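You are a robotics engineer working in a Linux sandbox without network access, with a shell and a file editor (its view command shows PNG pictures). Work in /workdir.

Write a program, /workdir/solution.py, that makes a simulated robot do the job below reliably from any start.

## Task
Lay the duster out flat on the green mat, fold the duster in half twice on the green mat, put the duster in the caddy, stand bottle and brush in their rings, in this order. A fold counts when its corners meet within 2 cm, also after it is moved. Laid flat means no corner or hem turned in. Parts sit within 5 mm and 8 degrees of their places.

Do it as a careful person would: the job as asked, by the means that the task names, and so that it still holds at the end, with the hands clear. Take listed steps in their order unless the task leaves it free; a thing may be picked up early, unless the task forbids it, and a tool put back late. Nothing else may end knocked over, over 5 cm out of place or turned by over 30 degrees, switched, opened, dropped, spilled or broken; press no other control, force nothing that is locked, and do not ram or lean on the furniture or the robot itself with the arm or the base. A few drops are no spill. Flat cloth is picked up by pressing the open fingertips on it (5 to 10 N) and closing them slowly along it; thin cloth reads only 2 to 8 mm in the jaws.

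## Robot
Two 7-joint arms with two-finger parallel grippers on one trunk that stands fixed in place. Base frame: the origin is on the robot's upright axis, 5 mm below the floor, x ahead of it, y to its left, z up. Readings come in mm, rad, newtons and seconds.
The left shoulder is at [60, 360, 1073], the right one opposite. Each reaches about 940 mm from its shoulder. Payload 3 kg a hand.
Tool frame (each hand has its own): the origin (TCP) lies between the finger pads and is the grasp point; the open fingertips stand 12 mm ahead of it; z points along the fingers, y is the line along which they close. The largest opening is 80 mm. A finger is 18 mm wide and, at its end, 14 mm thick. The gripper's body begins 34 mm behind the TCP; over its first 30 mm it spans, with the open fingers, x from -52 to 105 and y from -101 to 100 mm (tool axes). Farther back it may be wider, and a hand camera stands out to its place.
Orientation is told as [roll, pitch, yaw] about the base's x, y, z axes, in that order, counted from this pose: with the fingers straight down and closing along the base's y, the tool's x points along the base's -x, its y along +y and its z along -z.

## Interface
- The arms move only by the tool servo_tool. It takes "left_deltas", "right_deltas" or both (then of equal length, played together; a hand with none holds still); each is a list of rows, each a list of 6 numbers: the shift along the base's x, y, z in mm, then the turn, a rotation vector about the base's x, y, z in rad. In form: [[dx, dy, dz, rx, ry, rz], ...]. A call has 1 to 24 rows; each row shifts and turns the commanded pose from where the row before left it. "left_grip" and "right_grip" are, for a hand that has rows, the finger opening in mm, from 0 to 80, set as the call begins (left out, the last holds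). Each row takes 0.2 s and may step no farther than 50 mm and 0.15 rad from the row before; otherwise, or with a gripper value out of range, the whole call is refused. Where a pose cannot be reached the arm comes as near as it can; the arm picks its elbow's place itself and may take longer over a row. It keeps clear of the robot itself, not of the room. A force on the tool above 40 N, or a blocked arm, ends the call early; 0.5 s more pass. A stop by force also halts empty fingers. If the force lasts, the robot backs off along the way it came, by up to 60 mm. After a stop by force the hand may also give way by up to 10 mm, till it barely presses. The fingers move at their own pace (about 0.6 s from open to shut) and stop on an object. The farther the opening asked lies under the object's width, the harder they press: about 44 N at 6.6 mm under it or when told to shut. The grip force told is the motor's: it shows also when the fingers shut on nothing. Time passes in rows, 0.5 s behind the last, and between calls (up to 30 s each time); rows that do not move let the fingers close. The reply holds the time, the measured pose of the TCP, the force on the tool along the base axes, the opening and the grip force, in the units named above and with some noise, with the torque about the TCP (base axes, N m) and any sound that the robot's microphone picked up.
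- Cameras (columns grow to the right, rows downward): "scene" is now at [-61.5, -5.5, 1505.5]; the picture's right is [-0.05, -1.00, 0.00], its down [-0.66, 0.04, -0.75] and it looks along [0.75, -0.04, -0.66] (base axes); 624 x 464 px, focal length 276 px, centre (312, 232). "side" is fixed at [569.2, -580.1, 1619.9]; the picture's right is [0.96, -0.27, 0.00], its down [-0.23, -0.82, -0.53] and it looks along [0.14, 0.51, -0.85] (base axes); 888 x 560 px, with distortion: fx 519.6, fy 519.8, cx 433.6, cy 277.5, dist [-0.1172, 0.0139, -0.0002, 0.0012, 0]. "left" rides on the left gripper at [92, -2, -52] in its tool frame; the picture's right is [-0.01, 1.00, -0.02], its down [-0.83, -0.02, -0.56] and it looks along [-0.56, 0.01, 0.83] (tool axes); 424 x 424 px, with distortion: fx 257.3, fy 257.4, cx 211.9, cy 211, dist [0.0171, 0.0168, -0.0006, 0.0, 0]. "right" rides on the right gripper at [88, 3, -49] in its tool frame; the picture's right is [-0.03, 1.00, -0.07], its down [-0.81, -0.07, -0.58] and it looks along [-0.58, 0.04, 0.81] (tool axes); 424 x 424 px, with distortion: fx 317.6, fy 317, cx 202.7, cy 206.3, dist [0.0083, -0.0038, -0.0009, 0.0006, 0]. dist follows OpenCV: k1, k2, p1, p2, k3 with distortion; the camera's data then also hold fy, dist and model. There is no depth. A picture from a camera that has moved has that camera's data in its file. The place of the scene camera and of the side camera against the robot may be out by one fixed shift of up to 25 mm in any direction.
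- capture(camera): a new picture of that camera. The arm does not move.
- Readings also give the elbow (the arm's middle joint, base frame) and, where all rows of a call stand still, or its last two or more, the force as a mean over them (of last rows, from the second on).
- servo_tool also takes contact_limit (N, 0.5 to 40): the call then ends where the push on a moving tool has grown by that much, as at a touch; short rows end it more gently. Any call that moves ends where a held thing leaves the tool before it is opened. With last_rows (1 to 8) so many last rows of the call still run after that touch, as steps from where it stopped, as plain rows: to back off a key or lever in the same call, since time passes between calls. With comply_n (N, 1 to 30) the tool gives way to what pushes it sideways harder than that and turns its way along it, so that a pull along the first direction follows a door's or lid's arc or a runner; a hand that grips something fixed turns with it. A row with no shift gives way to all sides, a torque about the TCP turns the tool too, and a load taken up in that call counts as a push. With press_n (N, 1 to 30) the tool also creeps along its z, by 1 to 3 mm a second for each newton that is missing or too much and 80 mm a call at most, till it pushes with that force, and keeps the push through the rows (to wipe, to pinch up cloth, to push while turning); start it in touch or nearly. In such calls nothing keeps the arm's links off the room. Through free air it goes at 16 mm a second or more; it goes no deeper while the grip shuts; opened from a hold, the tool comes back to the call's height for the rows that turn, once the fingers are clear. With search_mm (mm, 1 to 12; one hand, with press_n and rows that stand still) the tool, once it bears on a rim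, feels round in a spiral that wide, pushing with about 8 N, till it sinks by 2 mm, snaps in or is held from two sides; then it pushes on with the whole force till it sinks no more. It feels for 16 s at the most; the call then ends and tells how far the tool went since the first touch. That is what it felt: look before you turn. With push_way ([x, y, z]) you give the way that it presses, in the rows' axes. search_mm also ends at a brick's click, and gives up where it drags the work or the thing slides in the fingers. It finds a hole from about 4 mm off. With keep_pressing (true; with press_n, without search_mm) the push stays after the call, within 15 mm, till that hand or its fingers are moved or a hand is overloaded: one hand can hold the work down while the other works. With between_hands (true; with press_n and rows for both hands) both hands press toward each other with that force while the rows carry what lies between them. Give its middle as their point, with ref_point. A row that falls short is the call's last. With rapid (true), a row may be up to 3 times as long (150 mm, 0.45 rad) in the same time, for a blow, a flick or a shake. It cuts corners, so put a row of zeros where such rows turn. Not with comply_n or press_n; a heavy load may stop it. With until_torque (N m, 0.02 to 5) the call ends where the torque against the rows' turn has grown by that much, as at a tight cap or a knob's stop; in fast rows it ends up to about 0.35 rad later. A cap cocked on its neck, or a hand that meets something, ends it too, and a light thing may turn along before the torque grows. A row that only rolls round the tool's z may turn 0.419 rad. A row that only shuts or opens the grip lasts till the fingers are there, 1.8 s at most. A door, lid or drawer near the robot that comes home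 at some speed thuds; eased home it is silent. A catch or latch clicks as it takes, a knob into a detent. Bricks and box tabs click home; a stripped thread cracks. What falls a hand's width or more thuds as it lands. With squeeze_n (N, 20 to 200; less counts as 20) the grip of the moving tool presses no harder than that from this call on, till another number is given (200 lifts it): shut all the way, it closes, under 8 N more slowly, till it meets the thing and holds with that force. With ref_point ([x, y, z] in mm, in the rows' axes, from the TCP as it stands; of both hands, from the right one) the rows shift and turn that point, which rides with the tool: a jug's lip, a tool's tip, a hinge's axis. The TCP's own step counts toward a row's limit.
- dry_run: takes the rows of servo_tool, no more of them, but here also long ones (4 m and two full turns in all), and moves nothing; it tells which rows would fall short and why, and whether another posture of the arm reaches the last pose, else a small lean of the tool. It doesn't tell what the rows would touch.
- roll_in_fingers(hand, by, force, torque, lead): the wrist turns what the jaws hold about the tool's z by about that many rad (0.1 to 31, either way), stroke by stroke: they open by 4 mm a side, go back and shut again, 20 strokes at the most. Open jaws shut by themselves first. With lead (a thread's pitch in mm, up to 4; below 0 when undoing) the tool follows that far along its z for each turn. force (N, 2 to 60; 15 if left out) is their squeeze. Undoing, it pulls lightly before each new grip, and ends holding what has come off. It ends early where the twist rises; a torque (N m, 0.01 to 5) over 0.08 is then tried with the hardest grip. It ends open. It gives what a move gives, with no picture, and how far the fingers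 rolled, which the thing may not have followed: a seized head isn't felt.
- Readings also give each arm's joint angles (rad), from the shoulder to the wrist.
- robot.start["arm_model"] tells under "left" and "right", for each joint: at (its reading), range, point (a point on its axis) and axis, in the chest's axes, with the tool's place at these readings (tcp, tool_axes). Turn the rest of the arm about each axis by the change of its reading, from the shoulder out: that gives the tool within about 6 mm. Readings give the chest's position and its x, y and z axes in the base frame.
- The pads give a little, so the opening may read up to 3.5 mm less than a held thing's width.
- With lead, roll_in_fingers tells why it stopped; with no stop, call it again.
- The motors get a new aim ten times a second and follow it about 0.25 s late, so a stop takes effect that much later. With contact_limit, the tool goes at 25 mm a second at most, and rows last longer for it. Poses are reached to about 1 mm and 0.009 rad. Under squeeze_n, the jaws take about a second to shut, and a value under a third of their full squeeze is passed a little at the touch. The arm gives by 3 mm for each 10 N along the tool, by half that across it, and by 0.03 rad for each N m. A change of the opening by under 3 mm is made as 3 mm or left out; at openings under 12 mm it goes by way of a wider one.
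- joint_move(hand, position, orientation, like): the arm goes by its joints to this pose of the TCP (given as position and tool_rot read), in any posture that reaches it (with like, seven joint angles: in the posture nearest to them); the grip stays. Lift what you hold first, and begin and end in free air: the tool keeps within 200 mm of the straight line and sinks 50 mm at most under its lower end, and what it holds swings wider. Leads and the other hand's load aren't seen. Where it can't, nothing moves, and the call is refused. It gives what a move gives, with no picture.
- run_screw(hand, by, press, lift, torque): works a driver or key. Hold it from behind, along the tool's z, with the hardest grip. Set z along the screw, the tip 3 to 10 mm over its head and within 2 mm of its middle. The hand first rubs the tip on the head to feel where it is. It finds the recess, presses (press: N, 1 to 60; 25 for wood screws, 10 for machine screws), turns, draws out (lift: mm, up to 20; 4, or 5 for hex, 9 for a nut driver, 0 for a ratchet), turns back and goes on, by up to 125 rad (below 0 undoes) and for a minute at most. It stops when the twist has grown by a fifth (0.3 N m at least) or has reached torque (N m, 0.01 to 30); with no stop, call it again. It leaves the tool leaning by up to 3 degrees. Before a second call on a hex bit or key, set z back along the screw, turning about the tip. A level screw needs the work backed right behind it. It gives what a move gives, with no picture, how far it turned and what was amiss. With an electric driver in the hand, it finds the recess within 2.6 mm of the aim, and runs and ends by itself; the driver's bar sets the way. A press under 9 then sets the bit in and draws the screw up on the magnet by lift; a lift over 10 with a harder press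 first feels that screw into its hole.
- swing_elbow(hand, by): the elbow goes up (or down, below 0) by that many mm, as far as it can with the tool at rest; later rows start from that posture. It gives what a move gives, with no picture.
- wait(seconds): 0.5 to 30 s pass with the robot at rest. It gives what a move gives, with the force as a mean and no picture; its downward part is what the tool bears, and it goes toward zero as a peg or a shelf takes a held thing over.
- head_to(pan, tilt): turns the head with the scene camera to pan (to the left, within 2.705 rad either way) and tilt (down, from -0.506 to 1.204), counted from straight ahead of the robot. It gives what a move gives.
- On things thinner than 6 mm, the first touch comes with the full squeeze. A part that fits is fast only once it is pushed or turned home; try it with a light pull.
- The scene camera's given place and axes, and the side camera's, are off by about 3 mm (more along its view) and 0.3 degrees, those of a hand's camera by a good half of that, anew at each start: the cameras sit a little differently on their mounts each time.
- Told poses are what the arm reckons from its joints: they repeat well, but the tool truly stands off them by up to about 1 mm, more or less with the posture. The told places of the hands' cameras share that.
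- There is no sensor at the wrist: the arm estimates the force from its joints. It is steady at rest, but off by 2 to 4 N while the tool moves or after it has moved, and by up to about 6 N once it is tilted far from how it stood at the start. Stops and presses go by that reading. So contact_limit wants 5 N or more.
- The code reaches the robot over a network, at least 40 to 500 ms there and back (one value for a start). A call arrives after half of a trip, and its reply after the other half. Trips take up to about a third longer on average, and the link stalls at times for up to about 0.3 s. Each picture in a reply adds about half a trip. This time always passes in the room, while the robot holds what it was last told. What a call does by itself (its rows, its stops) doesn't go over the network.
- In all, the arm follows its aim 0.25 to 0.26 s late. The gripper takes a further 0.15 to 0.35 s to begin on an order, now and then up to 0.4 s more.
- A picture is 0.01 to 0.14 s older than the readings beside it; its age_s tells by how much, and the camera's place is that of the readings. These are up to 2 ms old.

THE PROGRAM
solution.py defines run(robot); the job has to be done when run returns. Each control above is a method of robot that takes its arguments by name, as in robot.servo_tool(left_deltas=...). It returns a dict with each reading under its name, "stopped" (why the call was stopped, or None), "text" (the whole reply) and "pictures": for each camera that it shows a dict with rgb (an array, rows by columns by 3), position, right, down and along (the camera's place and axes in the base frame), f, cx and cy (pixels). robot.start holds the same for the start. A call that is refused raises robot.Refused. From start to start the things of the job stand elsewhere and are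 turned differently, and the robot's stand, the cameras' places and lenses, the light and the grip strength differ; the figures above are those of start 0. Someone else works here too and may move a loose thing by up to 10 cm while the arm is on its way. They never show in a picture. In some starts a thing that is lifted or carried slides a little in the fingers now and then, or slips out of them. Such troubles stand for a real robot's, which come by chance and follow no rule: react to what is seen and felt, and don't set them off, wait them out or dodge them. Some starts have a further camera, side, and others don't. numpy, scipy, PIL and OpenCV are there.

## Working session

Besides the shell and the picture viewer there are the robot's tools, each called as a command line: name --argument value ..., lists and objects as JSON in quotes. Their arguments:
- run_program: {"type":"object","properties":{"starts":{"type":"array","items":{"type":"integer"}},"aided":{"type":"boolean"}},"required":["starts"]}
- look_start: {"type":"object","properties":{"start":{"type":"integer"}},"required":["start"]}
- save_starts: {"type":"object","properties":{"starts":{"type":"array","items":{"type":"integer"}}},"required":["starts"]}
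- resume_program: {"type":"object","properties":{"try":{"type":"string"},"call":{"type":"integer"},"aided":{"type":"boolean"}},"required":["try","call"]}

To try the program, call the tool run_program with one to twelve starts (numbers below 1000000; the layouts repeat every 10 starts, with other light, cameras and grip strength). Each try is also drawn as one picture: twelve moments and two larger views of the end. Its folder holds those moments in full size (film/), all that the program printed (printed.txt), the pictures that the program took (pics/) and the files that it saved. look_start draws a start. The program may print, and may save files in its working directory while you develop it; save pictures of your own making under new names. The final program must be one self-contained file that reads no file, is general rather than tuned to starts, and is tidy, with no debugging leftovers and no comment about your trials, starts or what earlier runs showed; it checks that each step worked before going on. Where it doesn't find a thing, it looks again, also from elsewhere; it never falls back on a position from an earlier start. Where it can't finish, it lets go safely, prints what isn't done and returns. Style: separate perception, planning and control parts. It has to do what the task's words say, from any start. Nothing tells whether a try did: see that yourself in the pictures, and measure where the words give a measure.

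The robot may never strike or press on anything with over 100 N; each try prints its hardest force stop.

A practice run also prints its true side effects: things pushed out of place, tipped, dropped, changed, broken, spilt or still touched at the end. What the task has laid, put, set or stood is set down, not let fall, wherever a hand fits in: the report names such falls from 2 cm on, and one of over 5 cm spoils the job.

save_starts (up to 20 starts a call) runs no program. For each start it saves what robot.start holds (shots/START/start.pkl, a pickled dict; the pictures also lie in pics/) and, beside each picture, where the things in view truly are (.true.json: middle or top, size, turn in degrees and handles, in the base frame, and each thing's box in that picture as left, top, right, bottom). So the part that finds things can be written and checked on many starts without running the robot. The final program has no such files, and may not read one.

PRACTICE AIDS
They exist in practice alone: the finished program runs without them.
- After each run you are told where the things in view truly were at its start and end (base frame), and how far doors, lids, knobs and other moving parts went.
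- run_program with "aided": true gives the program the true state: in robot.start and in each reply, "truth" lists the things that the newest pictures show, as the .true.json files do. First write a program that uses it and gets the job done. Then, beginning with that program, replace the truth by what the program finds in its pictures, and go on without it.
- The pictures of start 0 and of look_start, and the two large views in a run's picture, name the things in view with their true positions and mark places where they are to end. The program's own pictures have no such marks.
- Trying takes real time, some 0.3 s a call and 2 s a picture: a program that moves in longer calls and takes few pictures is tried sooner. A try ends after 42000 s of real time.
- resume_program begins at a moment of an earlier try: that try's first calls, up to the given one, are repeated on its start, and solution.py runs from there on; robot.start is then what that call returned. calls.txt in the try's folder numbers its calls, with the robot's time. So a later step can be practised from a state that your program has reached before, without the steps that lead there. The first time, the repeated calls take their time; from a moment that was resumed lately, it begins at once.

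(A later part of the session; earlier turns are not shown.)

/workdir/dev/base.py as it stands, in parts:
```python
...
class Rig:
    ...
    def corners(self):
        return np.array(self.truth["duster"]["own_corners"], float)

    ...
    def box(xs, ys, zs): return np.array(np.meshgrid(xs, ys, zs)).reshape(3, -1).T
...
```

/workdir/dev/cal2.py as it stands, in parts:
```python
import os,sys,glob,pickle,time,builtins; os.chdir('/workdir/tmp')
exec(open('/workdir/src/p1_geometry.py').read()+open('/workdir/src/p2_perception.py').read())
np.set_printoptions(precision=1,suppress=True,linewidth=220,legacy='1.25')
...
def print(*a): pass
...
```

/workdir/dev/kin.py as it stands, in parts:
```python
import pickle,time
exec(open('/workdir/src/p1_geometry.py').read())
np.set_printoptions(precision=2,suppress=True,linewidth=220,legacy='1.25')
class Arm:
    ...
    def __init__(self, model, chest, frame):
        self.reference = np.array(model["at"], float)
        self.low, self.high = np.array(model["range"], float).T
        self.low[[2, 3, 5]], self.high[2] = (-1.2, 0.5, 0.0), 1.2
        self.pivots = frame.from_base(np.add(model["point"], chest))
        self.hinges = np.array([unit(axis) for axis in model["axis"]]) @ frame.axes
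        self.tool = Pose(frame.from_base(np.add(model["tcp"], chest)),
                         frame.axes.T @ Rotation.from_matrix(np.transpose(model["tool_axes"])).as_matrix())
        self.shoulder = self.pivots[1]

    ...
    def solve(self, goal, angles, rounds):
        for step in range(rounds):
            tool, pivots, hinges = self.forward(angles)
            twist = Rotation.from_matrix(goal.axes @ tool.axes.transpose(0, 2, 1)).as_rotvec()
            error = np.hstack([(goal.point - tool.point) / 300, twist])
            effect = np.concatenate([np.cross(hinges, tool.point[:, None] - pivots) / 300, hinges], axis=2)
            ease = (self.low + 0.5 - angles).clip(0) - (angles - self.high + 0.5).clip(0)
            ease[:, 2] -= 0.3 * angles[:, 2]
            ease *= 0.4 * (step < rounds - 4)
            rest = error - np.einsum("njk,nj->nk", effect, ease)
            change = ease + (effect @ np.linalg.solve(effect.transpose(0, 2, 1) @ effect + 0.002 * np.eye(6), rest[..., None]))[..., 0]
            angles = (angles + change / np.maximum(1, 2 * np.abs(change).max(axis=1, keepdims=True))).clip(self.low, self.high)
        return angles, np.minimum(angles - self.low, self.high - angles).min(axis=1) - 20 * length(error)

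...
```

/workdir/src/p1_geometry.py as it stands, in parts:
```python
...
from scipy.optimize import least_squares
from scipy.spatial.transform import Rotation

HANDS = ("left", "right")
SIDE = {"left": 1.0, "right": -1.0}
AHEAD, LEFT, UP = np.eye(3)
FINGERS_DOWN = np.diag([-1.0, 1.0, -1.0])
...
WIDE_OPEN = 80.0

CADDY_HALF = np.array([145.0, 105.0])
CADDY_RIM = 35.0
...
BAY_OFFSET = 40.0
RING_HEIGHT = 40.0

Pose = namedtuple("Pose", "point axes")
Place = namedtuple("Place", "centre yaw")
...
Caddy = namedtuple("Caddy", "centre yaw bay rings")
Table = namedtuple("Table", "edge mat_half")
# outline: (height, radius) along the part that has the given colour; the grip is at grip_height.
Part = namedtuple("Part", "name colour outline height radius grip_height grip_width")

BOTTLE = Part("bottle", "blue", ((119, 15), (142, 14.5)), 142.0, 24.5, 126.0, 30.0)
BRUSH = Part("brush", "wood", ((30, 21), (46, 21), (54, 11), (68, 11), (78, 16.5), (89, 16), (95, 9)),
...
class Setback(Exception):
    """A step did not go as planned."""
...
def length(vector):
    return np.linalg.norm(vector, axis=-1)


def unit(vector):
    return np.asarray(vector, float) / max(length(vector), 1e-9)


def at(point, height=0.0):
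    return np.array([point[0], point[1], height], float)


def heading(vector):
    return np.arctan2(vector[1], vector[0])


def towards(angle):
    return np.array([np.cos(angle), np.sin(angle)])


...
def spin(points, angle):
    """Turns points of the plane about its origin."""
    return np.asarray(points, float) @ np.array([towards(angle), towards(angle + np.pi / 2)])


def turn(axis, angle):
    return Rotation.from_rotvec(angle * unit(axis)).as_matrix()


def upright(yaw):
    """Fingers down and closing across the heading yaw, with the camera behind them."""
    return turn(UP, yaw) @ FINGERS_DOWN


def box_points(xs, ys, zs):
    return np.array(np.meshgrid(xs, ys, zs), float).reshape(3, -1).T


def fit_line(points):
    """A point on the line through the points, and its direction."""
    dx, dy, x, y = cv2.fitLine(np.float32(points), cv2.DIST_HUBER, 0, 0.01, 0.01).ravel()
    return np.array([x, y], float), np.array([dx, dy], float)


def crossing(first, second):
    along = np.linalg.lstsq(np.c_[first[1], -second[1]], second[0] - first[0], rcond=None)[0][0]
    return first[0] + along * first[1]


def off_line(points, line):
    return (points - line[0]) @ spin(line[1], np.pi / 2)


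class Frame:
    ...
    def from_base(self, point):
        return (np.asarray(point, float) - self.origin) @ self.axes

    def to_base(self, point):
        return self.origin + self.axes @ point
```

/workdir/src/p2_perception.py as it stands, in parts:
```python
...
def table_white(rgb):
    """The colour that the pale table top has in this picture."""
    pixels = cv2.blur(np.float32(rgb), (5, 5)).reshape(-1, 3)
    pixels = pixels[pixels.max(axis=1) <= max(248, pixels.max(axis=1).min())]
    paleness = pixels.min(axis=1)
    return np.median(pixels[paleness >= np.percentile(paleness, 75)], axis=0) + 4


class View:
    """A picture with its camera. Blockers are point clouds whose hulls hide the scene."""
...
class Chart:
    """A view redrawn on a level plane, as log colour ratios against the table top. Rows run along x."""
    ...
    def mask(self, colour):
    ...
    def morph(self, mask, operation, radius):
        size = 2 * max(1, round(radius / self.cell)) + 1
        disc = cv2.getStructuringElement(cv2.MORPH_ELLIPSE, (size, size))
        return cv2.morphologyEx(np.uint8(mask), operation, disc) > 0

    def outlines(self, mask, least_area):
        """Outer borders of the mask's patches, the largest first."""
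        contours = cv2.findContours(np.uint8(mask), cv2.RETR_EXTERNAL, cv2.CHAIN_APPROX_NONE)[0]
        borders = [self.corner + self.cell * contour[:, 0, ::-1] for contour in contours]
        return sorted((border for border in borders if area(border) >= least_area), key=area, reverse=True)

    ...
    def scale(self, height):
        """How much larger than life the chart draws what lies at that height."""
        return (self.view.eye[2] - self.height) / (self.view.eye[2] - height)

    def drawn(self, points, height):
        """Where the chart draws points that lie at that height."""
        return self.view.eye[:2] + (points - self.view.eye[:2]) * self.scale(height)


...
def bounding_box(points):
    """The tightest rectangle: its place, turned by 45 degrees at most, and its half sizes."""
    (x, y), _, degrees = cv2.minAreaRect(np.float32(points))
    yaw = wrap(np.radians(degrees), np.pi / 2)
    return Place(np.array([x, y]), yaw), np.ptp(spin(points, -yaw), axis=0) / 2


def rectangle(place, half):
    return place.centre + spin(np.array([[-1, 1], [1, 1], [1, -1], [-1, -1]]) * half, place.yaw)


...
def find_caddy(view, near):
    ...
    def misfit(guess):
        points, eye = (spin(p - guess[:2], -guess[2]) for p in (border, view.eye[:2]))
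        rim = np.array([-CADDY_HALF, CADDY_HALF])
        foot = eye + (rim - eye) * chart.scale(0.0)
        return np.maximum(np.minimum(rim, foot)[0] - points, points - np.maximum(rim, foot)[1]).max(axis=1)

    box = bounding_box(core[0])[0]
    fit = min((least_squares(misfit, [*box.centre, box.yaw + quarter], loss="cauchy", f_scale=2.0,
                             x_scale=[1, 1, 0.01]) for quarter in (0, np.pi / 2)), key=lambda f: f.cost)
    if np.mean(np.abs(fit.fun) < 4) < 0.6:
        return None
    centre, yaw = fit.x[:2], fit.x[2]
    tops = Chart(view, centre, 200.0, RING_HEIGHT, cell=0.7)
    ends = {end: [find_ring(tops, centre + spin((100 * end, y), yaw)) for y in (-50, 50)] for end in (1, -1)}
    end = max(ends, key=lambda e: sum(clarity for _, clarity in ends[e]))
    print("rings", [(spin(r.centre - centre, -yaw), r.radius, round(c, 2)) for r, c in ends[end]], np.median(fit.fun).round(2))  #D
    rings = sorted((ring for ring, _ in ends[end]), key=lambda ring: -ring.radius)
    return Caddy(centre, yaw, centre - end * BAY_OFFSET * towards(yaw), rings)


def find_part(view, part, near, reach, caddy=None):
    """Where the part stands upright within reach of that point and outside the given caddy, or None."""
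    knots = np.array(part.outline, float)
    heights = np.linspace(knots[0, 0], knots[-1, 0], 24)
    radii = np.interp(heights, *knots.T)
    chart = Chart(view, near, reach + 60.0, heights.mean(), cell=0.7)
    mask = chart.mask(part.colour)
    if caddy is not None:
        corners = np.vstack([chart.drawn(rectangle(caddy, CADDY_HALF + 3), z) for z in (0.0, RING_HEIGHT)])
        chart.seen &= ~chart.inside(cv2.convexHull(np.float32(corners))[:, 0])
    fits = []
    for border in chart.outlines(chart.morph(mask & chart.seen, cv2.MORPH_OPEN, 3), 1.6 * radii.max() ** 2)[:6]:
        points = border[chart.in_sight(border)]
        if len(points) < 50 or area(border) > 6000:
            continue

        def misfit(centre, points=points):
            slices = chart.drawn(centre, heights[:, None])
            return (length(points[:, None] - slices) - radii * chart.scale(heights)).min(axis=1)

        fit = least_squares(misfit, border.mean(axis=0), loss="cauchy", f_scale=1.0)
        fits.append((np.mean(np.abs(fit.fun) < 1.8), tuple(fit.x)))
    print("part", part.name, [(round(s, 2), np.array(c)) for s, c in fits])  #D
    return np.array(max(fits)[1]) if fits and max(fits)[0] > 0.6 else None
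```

View /workdir/tmp/b.png

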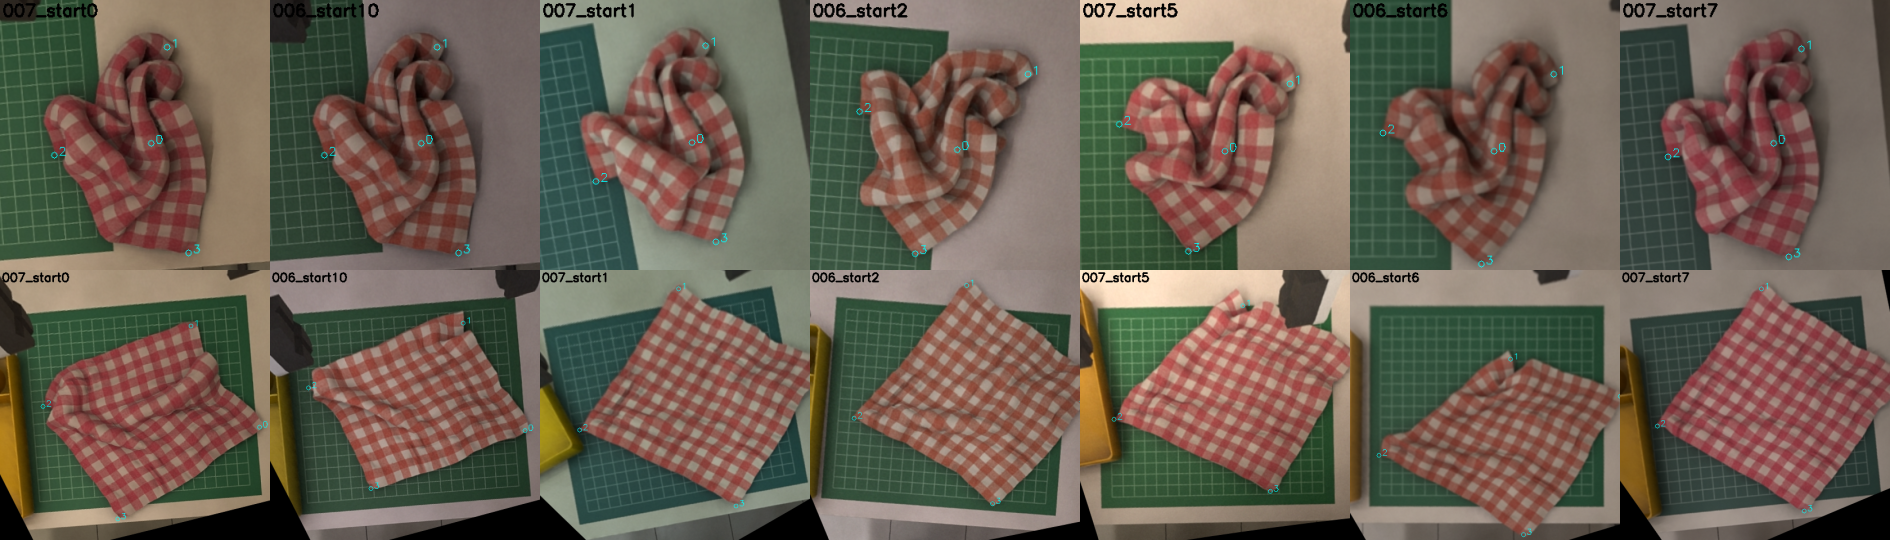

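```bash
cd /workdir && python - <<'E'
s=open('src/p1_geometry.py').read()
s=s.replace("from scipy.spatial.transform","from scipy.spatial.distance import cdist\nfrom scipy.spatial.transform")
s=s.replace('''CADDY_HALF = np.array([145.0, 105.0])''','''USUAL_TABLE_HEIGHT = 750.0
DUSTER_SIDE = 300.0
LAYER = 4.0
CADDY_HALF = np.array([144.5, 105.0])
CADDY_TAPER = 2.5''')
s=s.replace('''RING_HEIGHT = 40.0
''','''RING_HEIGHT = 40.0
RING_OFFSET = np.array([103.0, 50.0])
''')
s=s.replace('''Table = namedtuple("Table", "edge mat_half")
''','''Table = namedtuple("Table", "edge mat_half")
Box = namedtuple("Box", "centre yaw half top")
Tip = namedtuple("Tip", "point inward angle")
Plan = namedtuple("Plan", "hand poses posture score")
''')
s=s.replace('((119, 15), (142, 14.5)), 142.0, 24.5, 126.0, 30.0)','((120, 12.3), (142, 13.5)), 142.0, 24.5, 132.0, 27.0)')
s=s.replace('''def box_points(''','''def level_jaws(yaw, dip, skew, flip):
    """Jaws around a sheet that leaves them along the heading yaw, sloping down by dip.

    The fingers point skew to the left of that in the sheet's plane; flip (1 or -1) puts the camera left or right.
    """
    return turn(UP, yaw) @ turn(LEFT, dip) @ turn(UP, skew) @ np.c_[flip * LEFT, flip * UP, AHEAD]


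def raised(pose, height):
    return Pose(pose.point + height * UP, pose.axes)


def box_points(''')
open('src/p1_geometry.py','w').write(s.rstrip()+"\n\n\n")
s=open('src/p2_perception.py').read()
s=s.replace("foot = eye + (rim - eye) * chart.scale(0.0)","foot = eye + (rim - CADDY_TAPER * np.sign(rim) - eye) * chart.scale(0.0)")
s=s.replace("spin((100 * end, y), yaw)) for y in (-50, 50)] for end in (1, -1)}","spin(RING_OFFSET * (end, side), yaw)) for side in (-1, 1)]\n            for end in (1, -1)}")
s=s.replace('''    print("rings", [(spin(r.centre - centre, -yaw), r.radius, round(c, 2)) for r, c in ends[end]], np.median(fit.fun).round(2))  #D
''','')
s=s.replace('print("part"','log("part"')
s=s.rstrip()+'''


def duster_mask(chart, table):
    """The red checks, and the pale ones between them."""
    red = chart.morph(chart.mask("red"), cv2.MORPH_OPEN, 2)
    on_mat = (np.abs(chart.grid - chart.drawn(np.zeros(2), 0.0)) < table.mat_half * chart.scale(0.0) - 7).all(axis=2)
    pale = on_mat & chart.seen & ~chart.mask("green") & ~chart.morph(chart.mask("yellow"), cv2.MORPH_DILATE, 4)
    pale = chart.morph(pale, cv2.MORPH_OPEN, 3) & chart.morph(red, cv2.MORPH_DILATE, 24)
    return chart.morph(red | pale, cv2.MORPH_CLOSE, 15) & (chart.grid[..., 0] > table.edge - 45)


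def find_duster(views, table, near, half, height):
    """The outline on which all the views agree, a point to each mm, or None."""
    charts = [Chart(view, near, half, height) for view in views]
    masks = [duster_mask(chart, table) for chart in charts]
    agreed = np.all([mask | ~chart.seen for mask, chart in zip(masks, charts)], axis=0) & np.any(masks, axis=0)
    borders = charts[0].outlines(agreed, 6000)
    show(charts, borders[:1])  #D
    if not borders:
        return None
    ring = np.vstack([borders[0][::3], borders[0][:1]])
    run = np.r_[0, np.cumsum(length(np.diff(ring, axis=0)))]
    return np.stack([np.interp(np.arange(0, run[-1]), run, part) for part in ring.T], axis=1)


def middle(outline):
    moments = cv2.moments(np.float32(outline))
    return np.array([moments["m10"], moments["m01"]]) / moments["m00"]


def find_tips(outline, arm=22):
    """The pointed places of an outline."""
    before, after = (np.roll(outline, shift, axis=0) - outline for shift in (arm, -arm))
    angles = np.arccos(((before * after).sum(axis=1) / (length(before) * length(after))).clip(-1, 1))
    sharpest = np.min([np.roll(angles, shift) for shift in range(-arm, arm + 1)], axis=0)
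    tips = [Tip(outline[k], unit(before[k] + after[k]), angles[k])
            for k in np.flatnonzero((angles == sharpest) & (angles < 2.4))]
    return [tip for tip in tips
            if cv2.pointPolygonTest(np.float32(outline), tuple(tip.point + 6 * tip.inward), False) > 0]


class Quad:
    """Four straight sides fitted to an outline. The corners run near left, far left, far right, near right."""

    def __init__(self, outline):
        self.outline = outline
        self.corners = rectangle(*bounding_box(outline))
        for _ in range(2):
            lines = [self.fit_side(start, end) for start, end in zip(self.corners, np.roll(self.corners, -1, axis=0))]
            self.corners = np.array([crossing(lines[k - 1], lines[k]) for k in range(4)])
        sides = np.roll(self.corners, -1, axis=0) - self.corners
        self.sides, self.centre = length(sides), self.corners.mean(axis=0)
        self.yaw = heading(sum(spin(side, k * np.pi / 2) for k, side in enumerate(sides)))
        self.bluntness = cdist(self.corners, outline).min(axis=1)
        self.raggedness = np.abs([off_line(outline, line) for line in lines]).min(axis=0).max()

    def fit_side(self, start, end):
        line = start, unit(end - start)
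        share = (self.outline - start) @ line[1] / max(length(end - start), 1.0)
        close = (np.abs(share - 0.5) < 0.4) & (np.abs(off_line(self.outline, line)) < 45)
        return fit_line(self.outline[close]) if close.sum() > 20 else line


'''
open('src/p2_perception.py','w').write(s)
E
cat > src/p3_planning.py <<'E'
# ----------------------------------------------------------------------------------------------------------------
# Planning
# ----------------------------------------------------------------------------------------------------------------

PALM = np.vstack([
    box_points([-22, 0, 22], np.linspace(-101, 101, 11), [-36]),
    box_points([-32, 32], np.linspace(-101, 101, 5), [-70, -95]),
    box_points([-52], [-30, 0, 30], [-50, -90]),
    box_points([75, 106], [-18, 18], [-34, -68]),
    [at(radius * towards(angle), height) for angle in np.arange(12) * np.pi / 6
     for height, radius in ((-110, 46), (-160, 50), (-210, 56), (-280, 56))],
])


def finger_shapes(opening):
    """A cloud of points around each finger, in the tool's frame."""
    pad = opening / 2
    finger = np.vstack([box_points([-12, 12], [pad - 2, pad + 18], [-12, 14]),
                        box_points([-12, 12], [pad + 5, pad + 50], [-45])])
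    return [finger, finger * (1, -1, 1)]


def held_at(pose, shape):
    return pose.point + shape @ pose.axes.T


def gap(points, box):
    beside = (np.abs(spin(points[:, :2] - box.centre, -box.yaw)) - box.half).max(axis=1)
    return np.maximum(beside, points[:, 2] - box.top).min()


class Arm:
    """Kinematics of one arm, for many postures at once. The elbow stays up and the wrist unflipped."""

    SEEDS = np.array([[0.0, 0.4, 0.0, 1.8, twist, 1.1, roll] for twist in (0.0, -1.6, 1.6) for roll in (-2.4, 0.8)])

    def __init__(self, model, chest, frame):
        self.reference = np.array(model["at"], float)
        self.low, self.high = np.array(model["range"], float).T
        self.low[[2, 3, 5]], self.high[2] = (-1.2, 0.5, 0.0), 1.2
        self.pivots = frame.from_base(np.add(model["point"], chest))
        self.hinges = np.array([unit(axis) for axis in model["axis"]]) @ frame.axes
        self.tool = Pose(frame.from_base(np.add(model["tcp"], chest)),
                         frame.axes.T @ Rotation.from_matrix(np.transpose(model["tool_axes"])).as_matrix())
        self.shoulder, elbow, wrist, flange = self.pivots[[1, 3, 5, 6]]
        self.span = length(elbow - self.shoulder) + length(wrist - elbow)
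        self.wrist_offset, self.hand_length = length(flange - wrist), length(self.tool.point - flange)

    def bearing(self, point):
        return heading(point[:2] - self.shoulder[:2])

    def leaned(self, point, yaw):
        """The pose with the fingers down at that point, leaning outward no more than the reach demands."""
        for lean in np.arange(0.0, 1.2, 0.02):
            axes = turn(at(towards(self.bearing(point) - np.pi / 2)), lean) @ upright(yaw)
            across, along = np.split((point - self.shoulder) @ axes, [2])
            if np.hypot(length(across) - self.wrist_offset, along[0] - self.hand_length) < self.span - 16:
                break
        return Pose(point, axes)

    def forward(self, angles):
        """The tool's poses, and the joints' places and axes."""
        axes, shift = np.tile(np.eye(3), (len(angles), 1, 1)), np.zeros((len(angles), 3))
        pivots, hinges = [], []
        for pivot, hinge, change in zip(self.pivots, self.hinges, (angles - self.reference).T):
            pivots.append(axes @ pivot + shift)
            hinges.append(axes @ hinge)
            axes = axes @ Rotation.from_rotvec(change[:, None] * hinge).as_matrix()
            shift = pivots[-1] - axes @ pivot
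        return Pose(axes @ self.tool.point + shift, axes @ self.tool.axes), np.stack(pivots, 1), np.stack(hinges, 1)

    def solve(self, goal, angles, rounds):
        """Postures for the goal poses, and how far they keep from the joints' limits (below 0: out of reach)."""
        for step in range(rounds):
            tool, pivots, hinges = self.forward(angles)
            twist = Rotation.from_matrix(goal.axes @ tool.axes.transpose(0, 2, 1)).as_rotvec()
            error = np.hstack([(goal.point - tool.point) / 300, twist])
            effect = np.concatenate([np.cross(hinges, tool.point[:, None] - pivots) / 300, hinges], axis=2)
            ease = (self.low + 0.5 - angles).clip(0) - (angles - self.high + 0.5).clip(0)
            ease[:, 2] -= 0.3 * angles[:, 2]
            ease *= 0.4 * (step < rounds - 4)
            rest = (error - np.einsum("njk,nj->nk", effect, ease))[..., None]
            damped = effect.transpose(0, 2, 1) @ effect + 0.002 * np.eye(6)
            change = ease + (effect @ np.linalg.solve(damped, rest))[..., 0]
            change /= np.maximum(1, 2 * np.abs(change).max(axis=1, keepdims=True))
            angles = (angles + change).clip(self.low, self.high)
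        return angles, np.minimum(angles - self.low, self.high - angles).min(axis=1) - 20 * length(error)

    def trace(self, paths):
        """For each of the equally long paths: the least margin along it, and the posture to begin it in."""
        count = len(self.SEEDS)
        angles, postures, margin = np.tile(self.SEEDS, (len(paths), 1)), [], np.inf
        for poses in zip(*paths):
            goal = Pose(*(np.repeat(part, count, axis=0) for part in zip(*poses)))
            angles, spare = self.solve(goal, angles, 9 if postures else 20)
            postures.append(angles)
            margin = np.minimum(margin, spare)
        best = margin.reshape(-1, count).argmax(axis=1) + count * np.arange(len(paths))
        return margin[best], postures[0][best]


class Planner:
    """Lays out the hands' paths within the arms' reach and clear of the table and the things on it."""

    def __init__(self, arms, edge):
        self.arms, self.edge, self.things = arms, edge, {}
        self.table = Box(np.array([edge + 2000, 0]), 0.0, 2000.0, 0.0)

    def clearance(self, pose, opening):
        palm = held_at(pose, PALM)
        hand = np.vstack([palm] + [held_at(pose, finger) for finger in finger_shapes(opening)])
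        return min([gap(palm, self.table)] + [gap(hand, box) for box in self.things.values()])

    def choose(self, hand, options, opening=WIDE_OPEN, partner=None):
        """The best of the (cost, poses) options; the partner is the other hand's plan for the same time."""
        margins, postures = self.arms[hand].trace([poses for _, poses in options])
        plans = []
        for (cost, poses), margin, posture in zip(options, margins, postures):
            if margin < 0.02:
                continue
            room = min(self.clearance(pose, opening) for pose in poses)
            if partner:
                room = min([room] + [cdist(held_at(own, PALM), held_at(other, PALM)).min() / 2 - 20
                                     for own, other in zip(poses, partner.poses)])
            if room > 1:
                plans.append(Plan(hand, poses, posture, 2 * min(margin, 0.35) + min(room, 15) / 20 - cost))
        if not plans:
            log("no plan", hand, margins.max())  #D
            raise Setback(f"the {hand} hand has no clear way")
        return max(plans, key=lambda plan: plan.score)

    def transit(self, angles, plan):
        """Poses that lead from the present posture to the plan's beginning, over whatever stands between."""
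        shares = np.linspace(0, 1, 3 + int(np.abs(plan.posture - angles).max() / 0.35))
        tool = self.arms[plan.hand].forward(angles + shares[:, None] * (plan.posture - angles))[0]
        tool.point[:, 2] = np.maximum(tool.point[:, 2], np.interp(shares, [0, 1], tool.point[[0, -1], 2]))
        poses = []
        for pose in map(Pose, tool.point[1:-1], tool.axes[1:-1]):
            while self.clearance(pose, WIDE_OPEN) < 45 or pose.point[2] < 100:
                pose = raised(pose, 10)
            poses.append(pose)
        return poses + plan.poses[:1]

    def lookout(self, hand, camera, target, half, slant=(0.0, 0.0)):
        """A pose whose camera takes in half around the target, beside the fingers.

        The slant is the wanted sideways shift of the camera for each mm of its height.
        """
        mount, focal = camera
        bearing = self.arms[hand].bearing(target)
        aim = mount.axes @ unit([0, -35, focal])
        options = []
        for back in np.arange(0.0, 1.0, 0.12):
            away = unit(at(np.asarray(slant) - back * towards(bearing), 1.0))
            for swing in (0.0, -0.4, 0.4, -0.8, 0.8, -1.4, 1.4, -2.0, 2.0):
                axes = upright(bearing + swing)
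                axes = turn(np.cross(away, axes @ aim), np.arccos(-away @ axes @ aim)) @ axes
                eye = target + away * half * focal / 175
                options.append((back + 0.05 * abs(swing), [Pose(eye - axes @ mount.point, axes)]))
        return self.choose(hand, options)

    def rest(self, hand):
        """A pose out of the other hand's way and out of the head camera's sight."""
        arm, other = self.arms[hand], self.arms["left" if hand == "right" else "right"]
        outward = heading(arm.shoulder - other.shoulder) - SIDE[hand] * 1.45
        return self.choose(hand, [(0, [Pose(arm.shoulder + at(340 * towards(outward), 20), upright(outward))])])

E
cat > src/p4_control.py <<'E'
# ----------------------------------------------------------------------------------------------------------------
# Control
# ----------------------------------------------------------------------------------------------------------------

class Rig:
    """The robot, spoken to in the work frame."""

    def __init__(self, robot, frame):
        self.robot, self.reading = robot, robot.start
        self.whites, self.cameras = {}, {}
        self.frame, self.aims = frame, {}
        self.resync(HANDS)

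    def use_frame(self, frame):
        self.frame = frame
        self.resync(HANDS)

    def arms(self):
        start = self.robot.start
        return {hand: Arm(start["arm_model"][hand], start["chest position"], self.frame) for hand in HANDS}

    def pose(self, hand):
        axes = Rotation.from_euler("xyz", self.reading[f"{hand}_tool_rot"]).as_matrix() @ FINGERS_DOWN
        return Pose(self.frame.from_base(self.reading[f"{hand}_position"]), self.frame.axes.T @ axes)

    def angles(self, hand):
        return np.array(self.reading[f"{hand}_joint angles"], float)

    def opening(self, hand):
        return self.reading[f"{hand}_gripper_width"]

    def resync(self, hands):
        self.aims.update({hand: self.pose(hand) for hand in hands})

    def look(self, camera):
        self.reading = self.robot.capture(camera=camera)
        picture = self.reading["pictures"][camera]
        fingers = [held_at(self.pose(camera), finger)
                   for finger in finger_shapes(self.opening(camera))] if camera in HANDS else ()
        white = self.whites[camera] if camera in self.whites else table_white(picture["rgb"])
        return View(picture, self.frame, white, fingers)

    def camera(self, hand):
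        """The hand camera's pose in the tool's frame, and its focal length."""
        if hand not in self.cameras:
            view, tool = self.look(hand), self.pose(hand)
            self.cameras[hand] = Pose((view.eye - tool.point) @ tool.axes, tool.axes.T @ view.axes), view.picture["f"]
        return self.cameras[hand]

    def servo(self, rows, grip, **options):
        for hand in rows:
            options[f"{hand}_deltas"] = rows[hand]
            if grip is not None:
                options[f"{hand}_grip"] = float(grip)
        self.reading = self.robot.servo_tool(**options)
        return self.reading["stopped"]

    def glide(self, paths, step=40.0, swing=0.14, grip=None, **options):
        """Leads the hands together through their poses. Returns why they were stopped, or None."""
        rows = {hand: [] for hand in paths}
        for goals in zip(*paths.values()):
            changes = np.array([np.r_[goal.point - self.aims[hand].point,
                                      Rotation.from_matrix(goal.axes @ self.aims[hand].axes.T).as_rotvec()]
                                for hand, goal in zip(paths, goals)])
            count = 1 + int(max(length(changes[:, :3]).max() / step, length(changes[:, 3:]).max() / swing))
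            for hand, goal, change in zip(paths, goals, changes):
                rows[hand] += [(change / count).tolist()] * count
                self.aims[hand] = goal
        for first in range(0, max(map(len, rows.values())), 24):
            if self.servo({hand: rows[hand][first:first + 24] for hand in paths}, grip, **options):
                self.resync(paths)
                return self.reading["stopped"]
        self.resync([hand for hand in paths if length(self.pose(hand).point - self.aims[hand].point) > 2.5])
        return None

    def arrived(self, hand, goal, tolerance=8.0):
        pose = self.pose(hand)
        twist = Rotation.from_matrix(pose.axes @ goal.axes.T).magnitude()
        return length(pose.point - goal.point) < tolerance and twist < 0.1

    def move(self, paths, **options):
        """Glides, and makes sure that the hands got there."""
        stopped = self.glide(paths, **options)
        if stopped:
            raise Setback(f"a move was cut short ({stopped})")
        if not all(self.arrived(hand, poses[-1], 14.0) for hand, poses in paths.items()):
            raise Setback("a hand fell short of its place")

    def pause(self, hands, rows, grip=None, **options):
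        self.servo({hand: [[0.0] * 6] * rows for hand in hands}, grip, **options)
        if options or self.reading["stopped"]:
            self.resync(hands)

    def rise(self, hands, height, **options):
        self.glide({hand: [raised(self.aims[hand], height)] for hand in hands}, **options)

    def take_posture(self, plan):
        point, axes = plan.poses[0]
        self.reading = self.robot.joint_move(
            hand=plan.hand, position=self.frame.to_base(point).tolist(), like=plan.posture.tolist(),
            orientation=Rotation.from_matrix(self.frame.axes @ axes @ FINGERS_DOWN).as_euler("xyz").tolist())
        self.resync([plan.hand])

    def press_down(self, poses, above, force):
        """Lowers the hands on to what lies at most that far above the poses, and presses on it."""
        self.move({hand: [raised(pose, above)] for hand, pose in poses.items()}, step=25)
        self.glide({hand: [raised(pose, -8)] for hand, pose in poses.items()}, step=4, contact_limit=5)
        self.pause(poses, 3, press_n=force, push_way=[0, 0, -1])


E
python - <<'E'
import pickle,numpy as np
m=pickle.load(open('/workdir/shots/0/start.pkl','rb'))['arm_model']['left']
P=np.array(m['point']);print(P[6]-P[5],np.array(m['tcp'])-P[6],m['axis'][6])
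E
```

```text
[  84.8  -23.4 -107.1] [  -0.1    0.  -100. ] [0.0005, -0.0002, 1.0]
```

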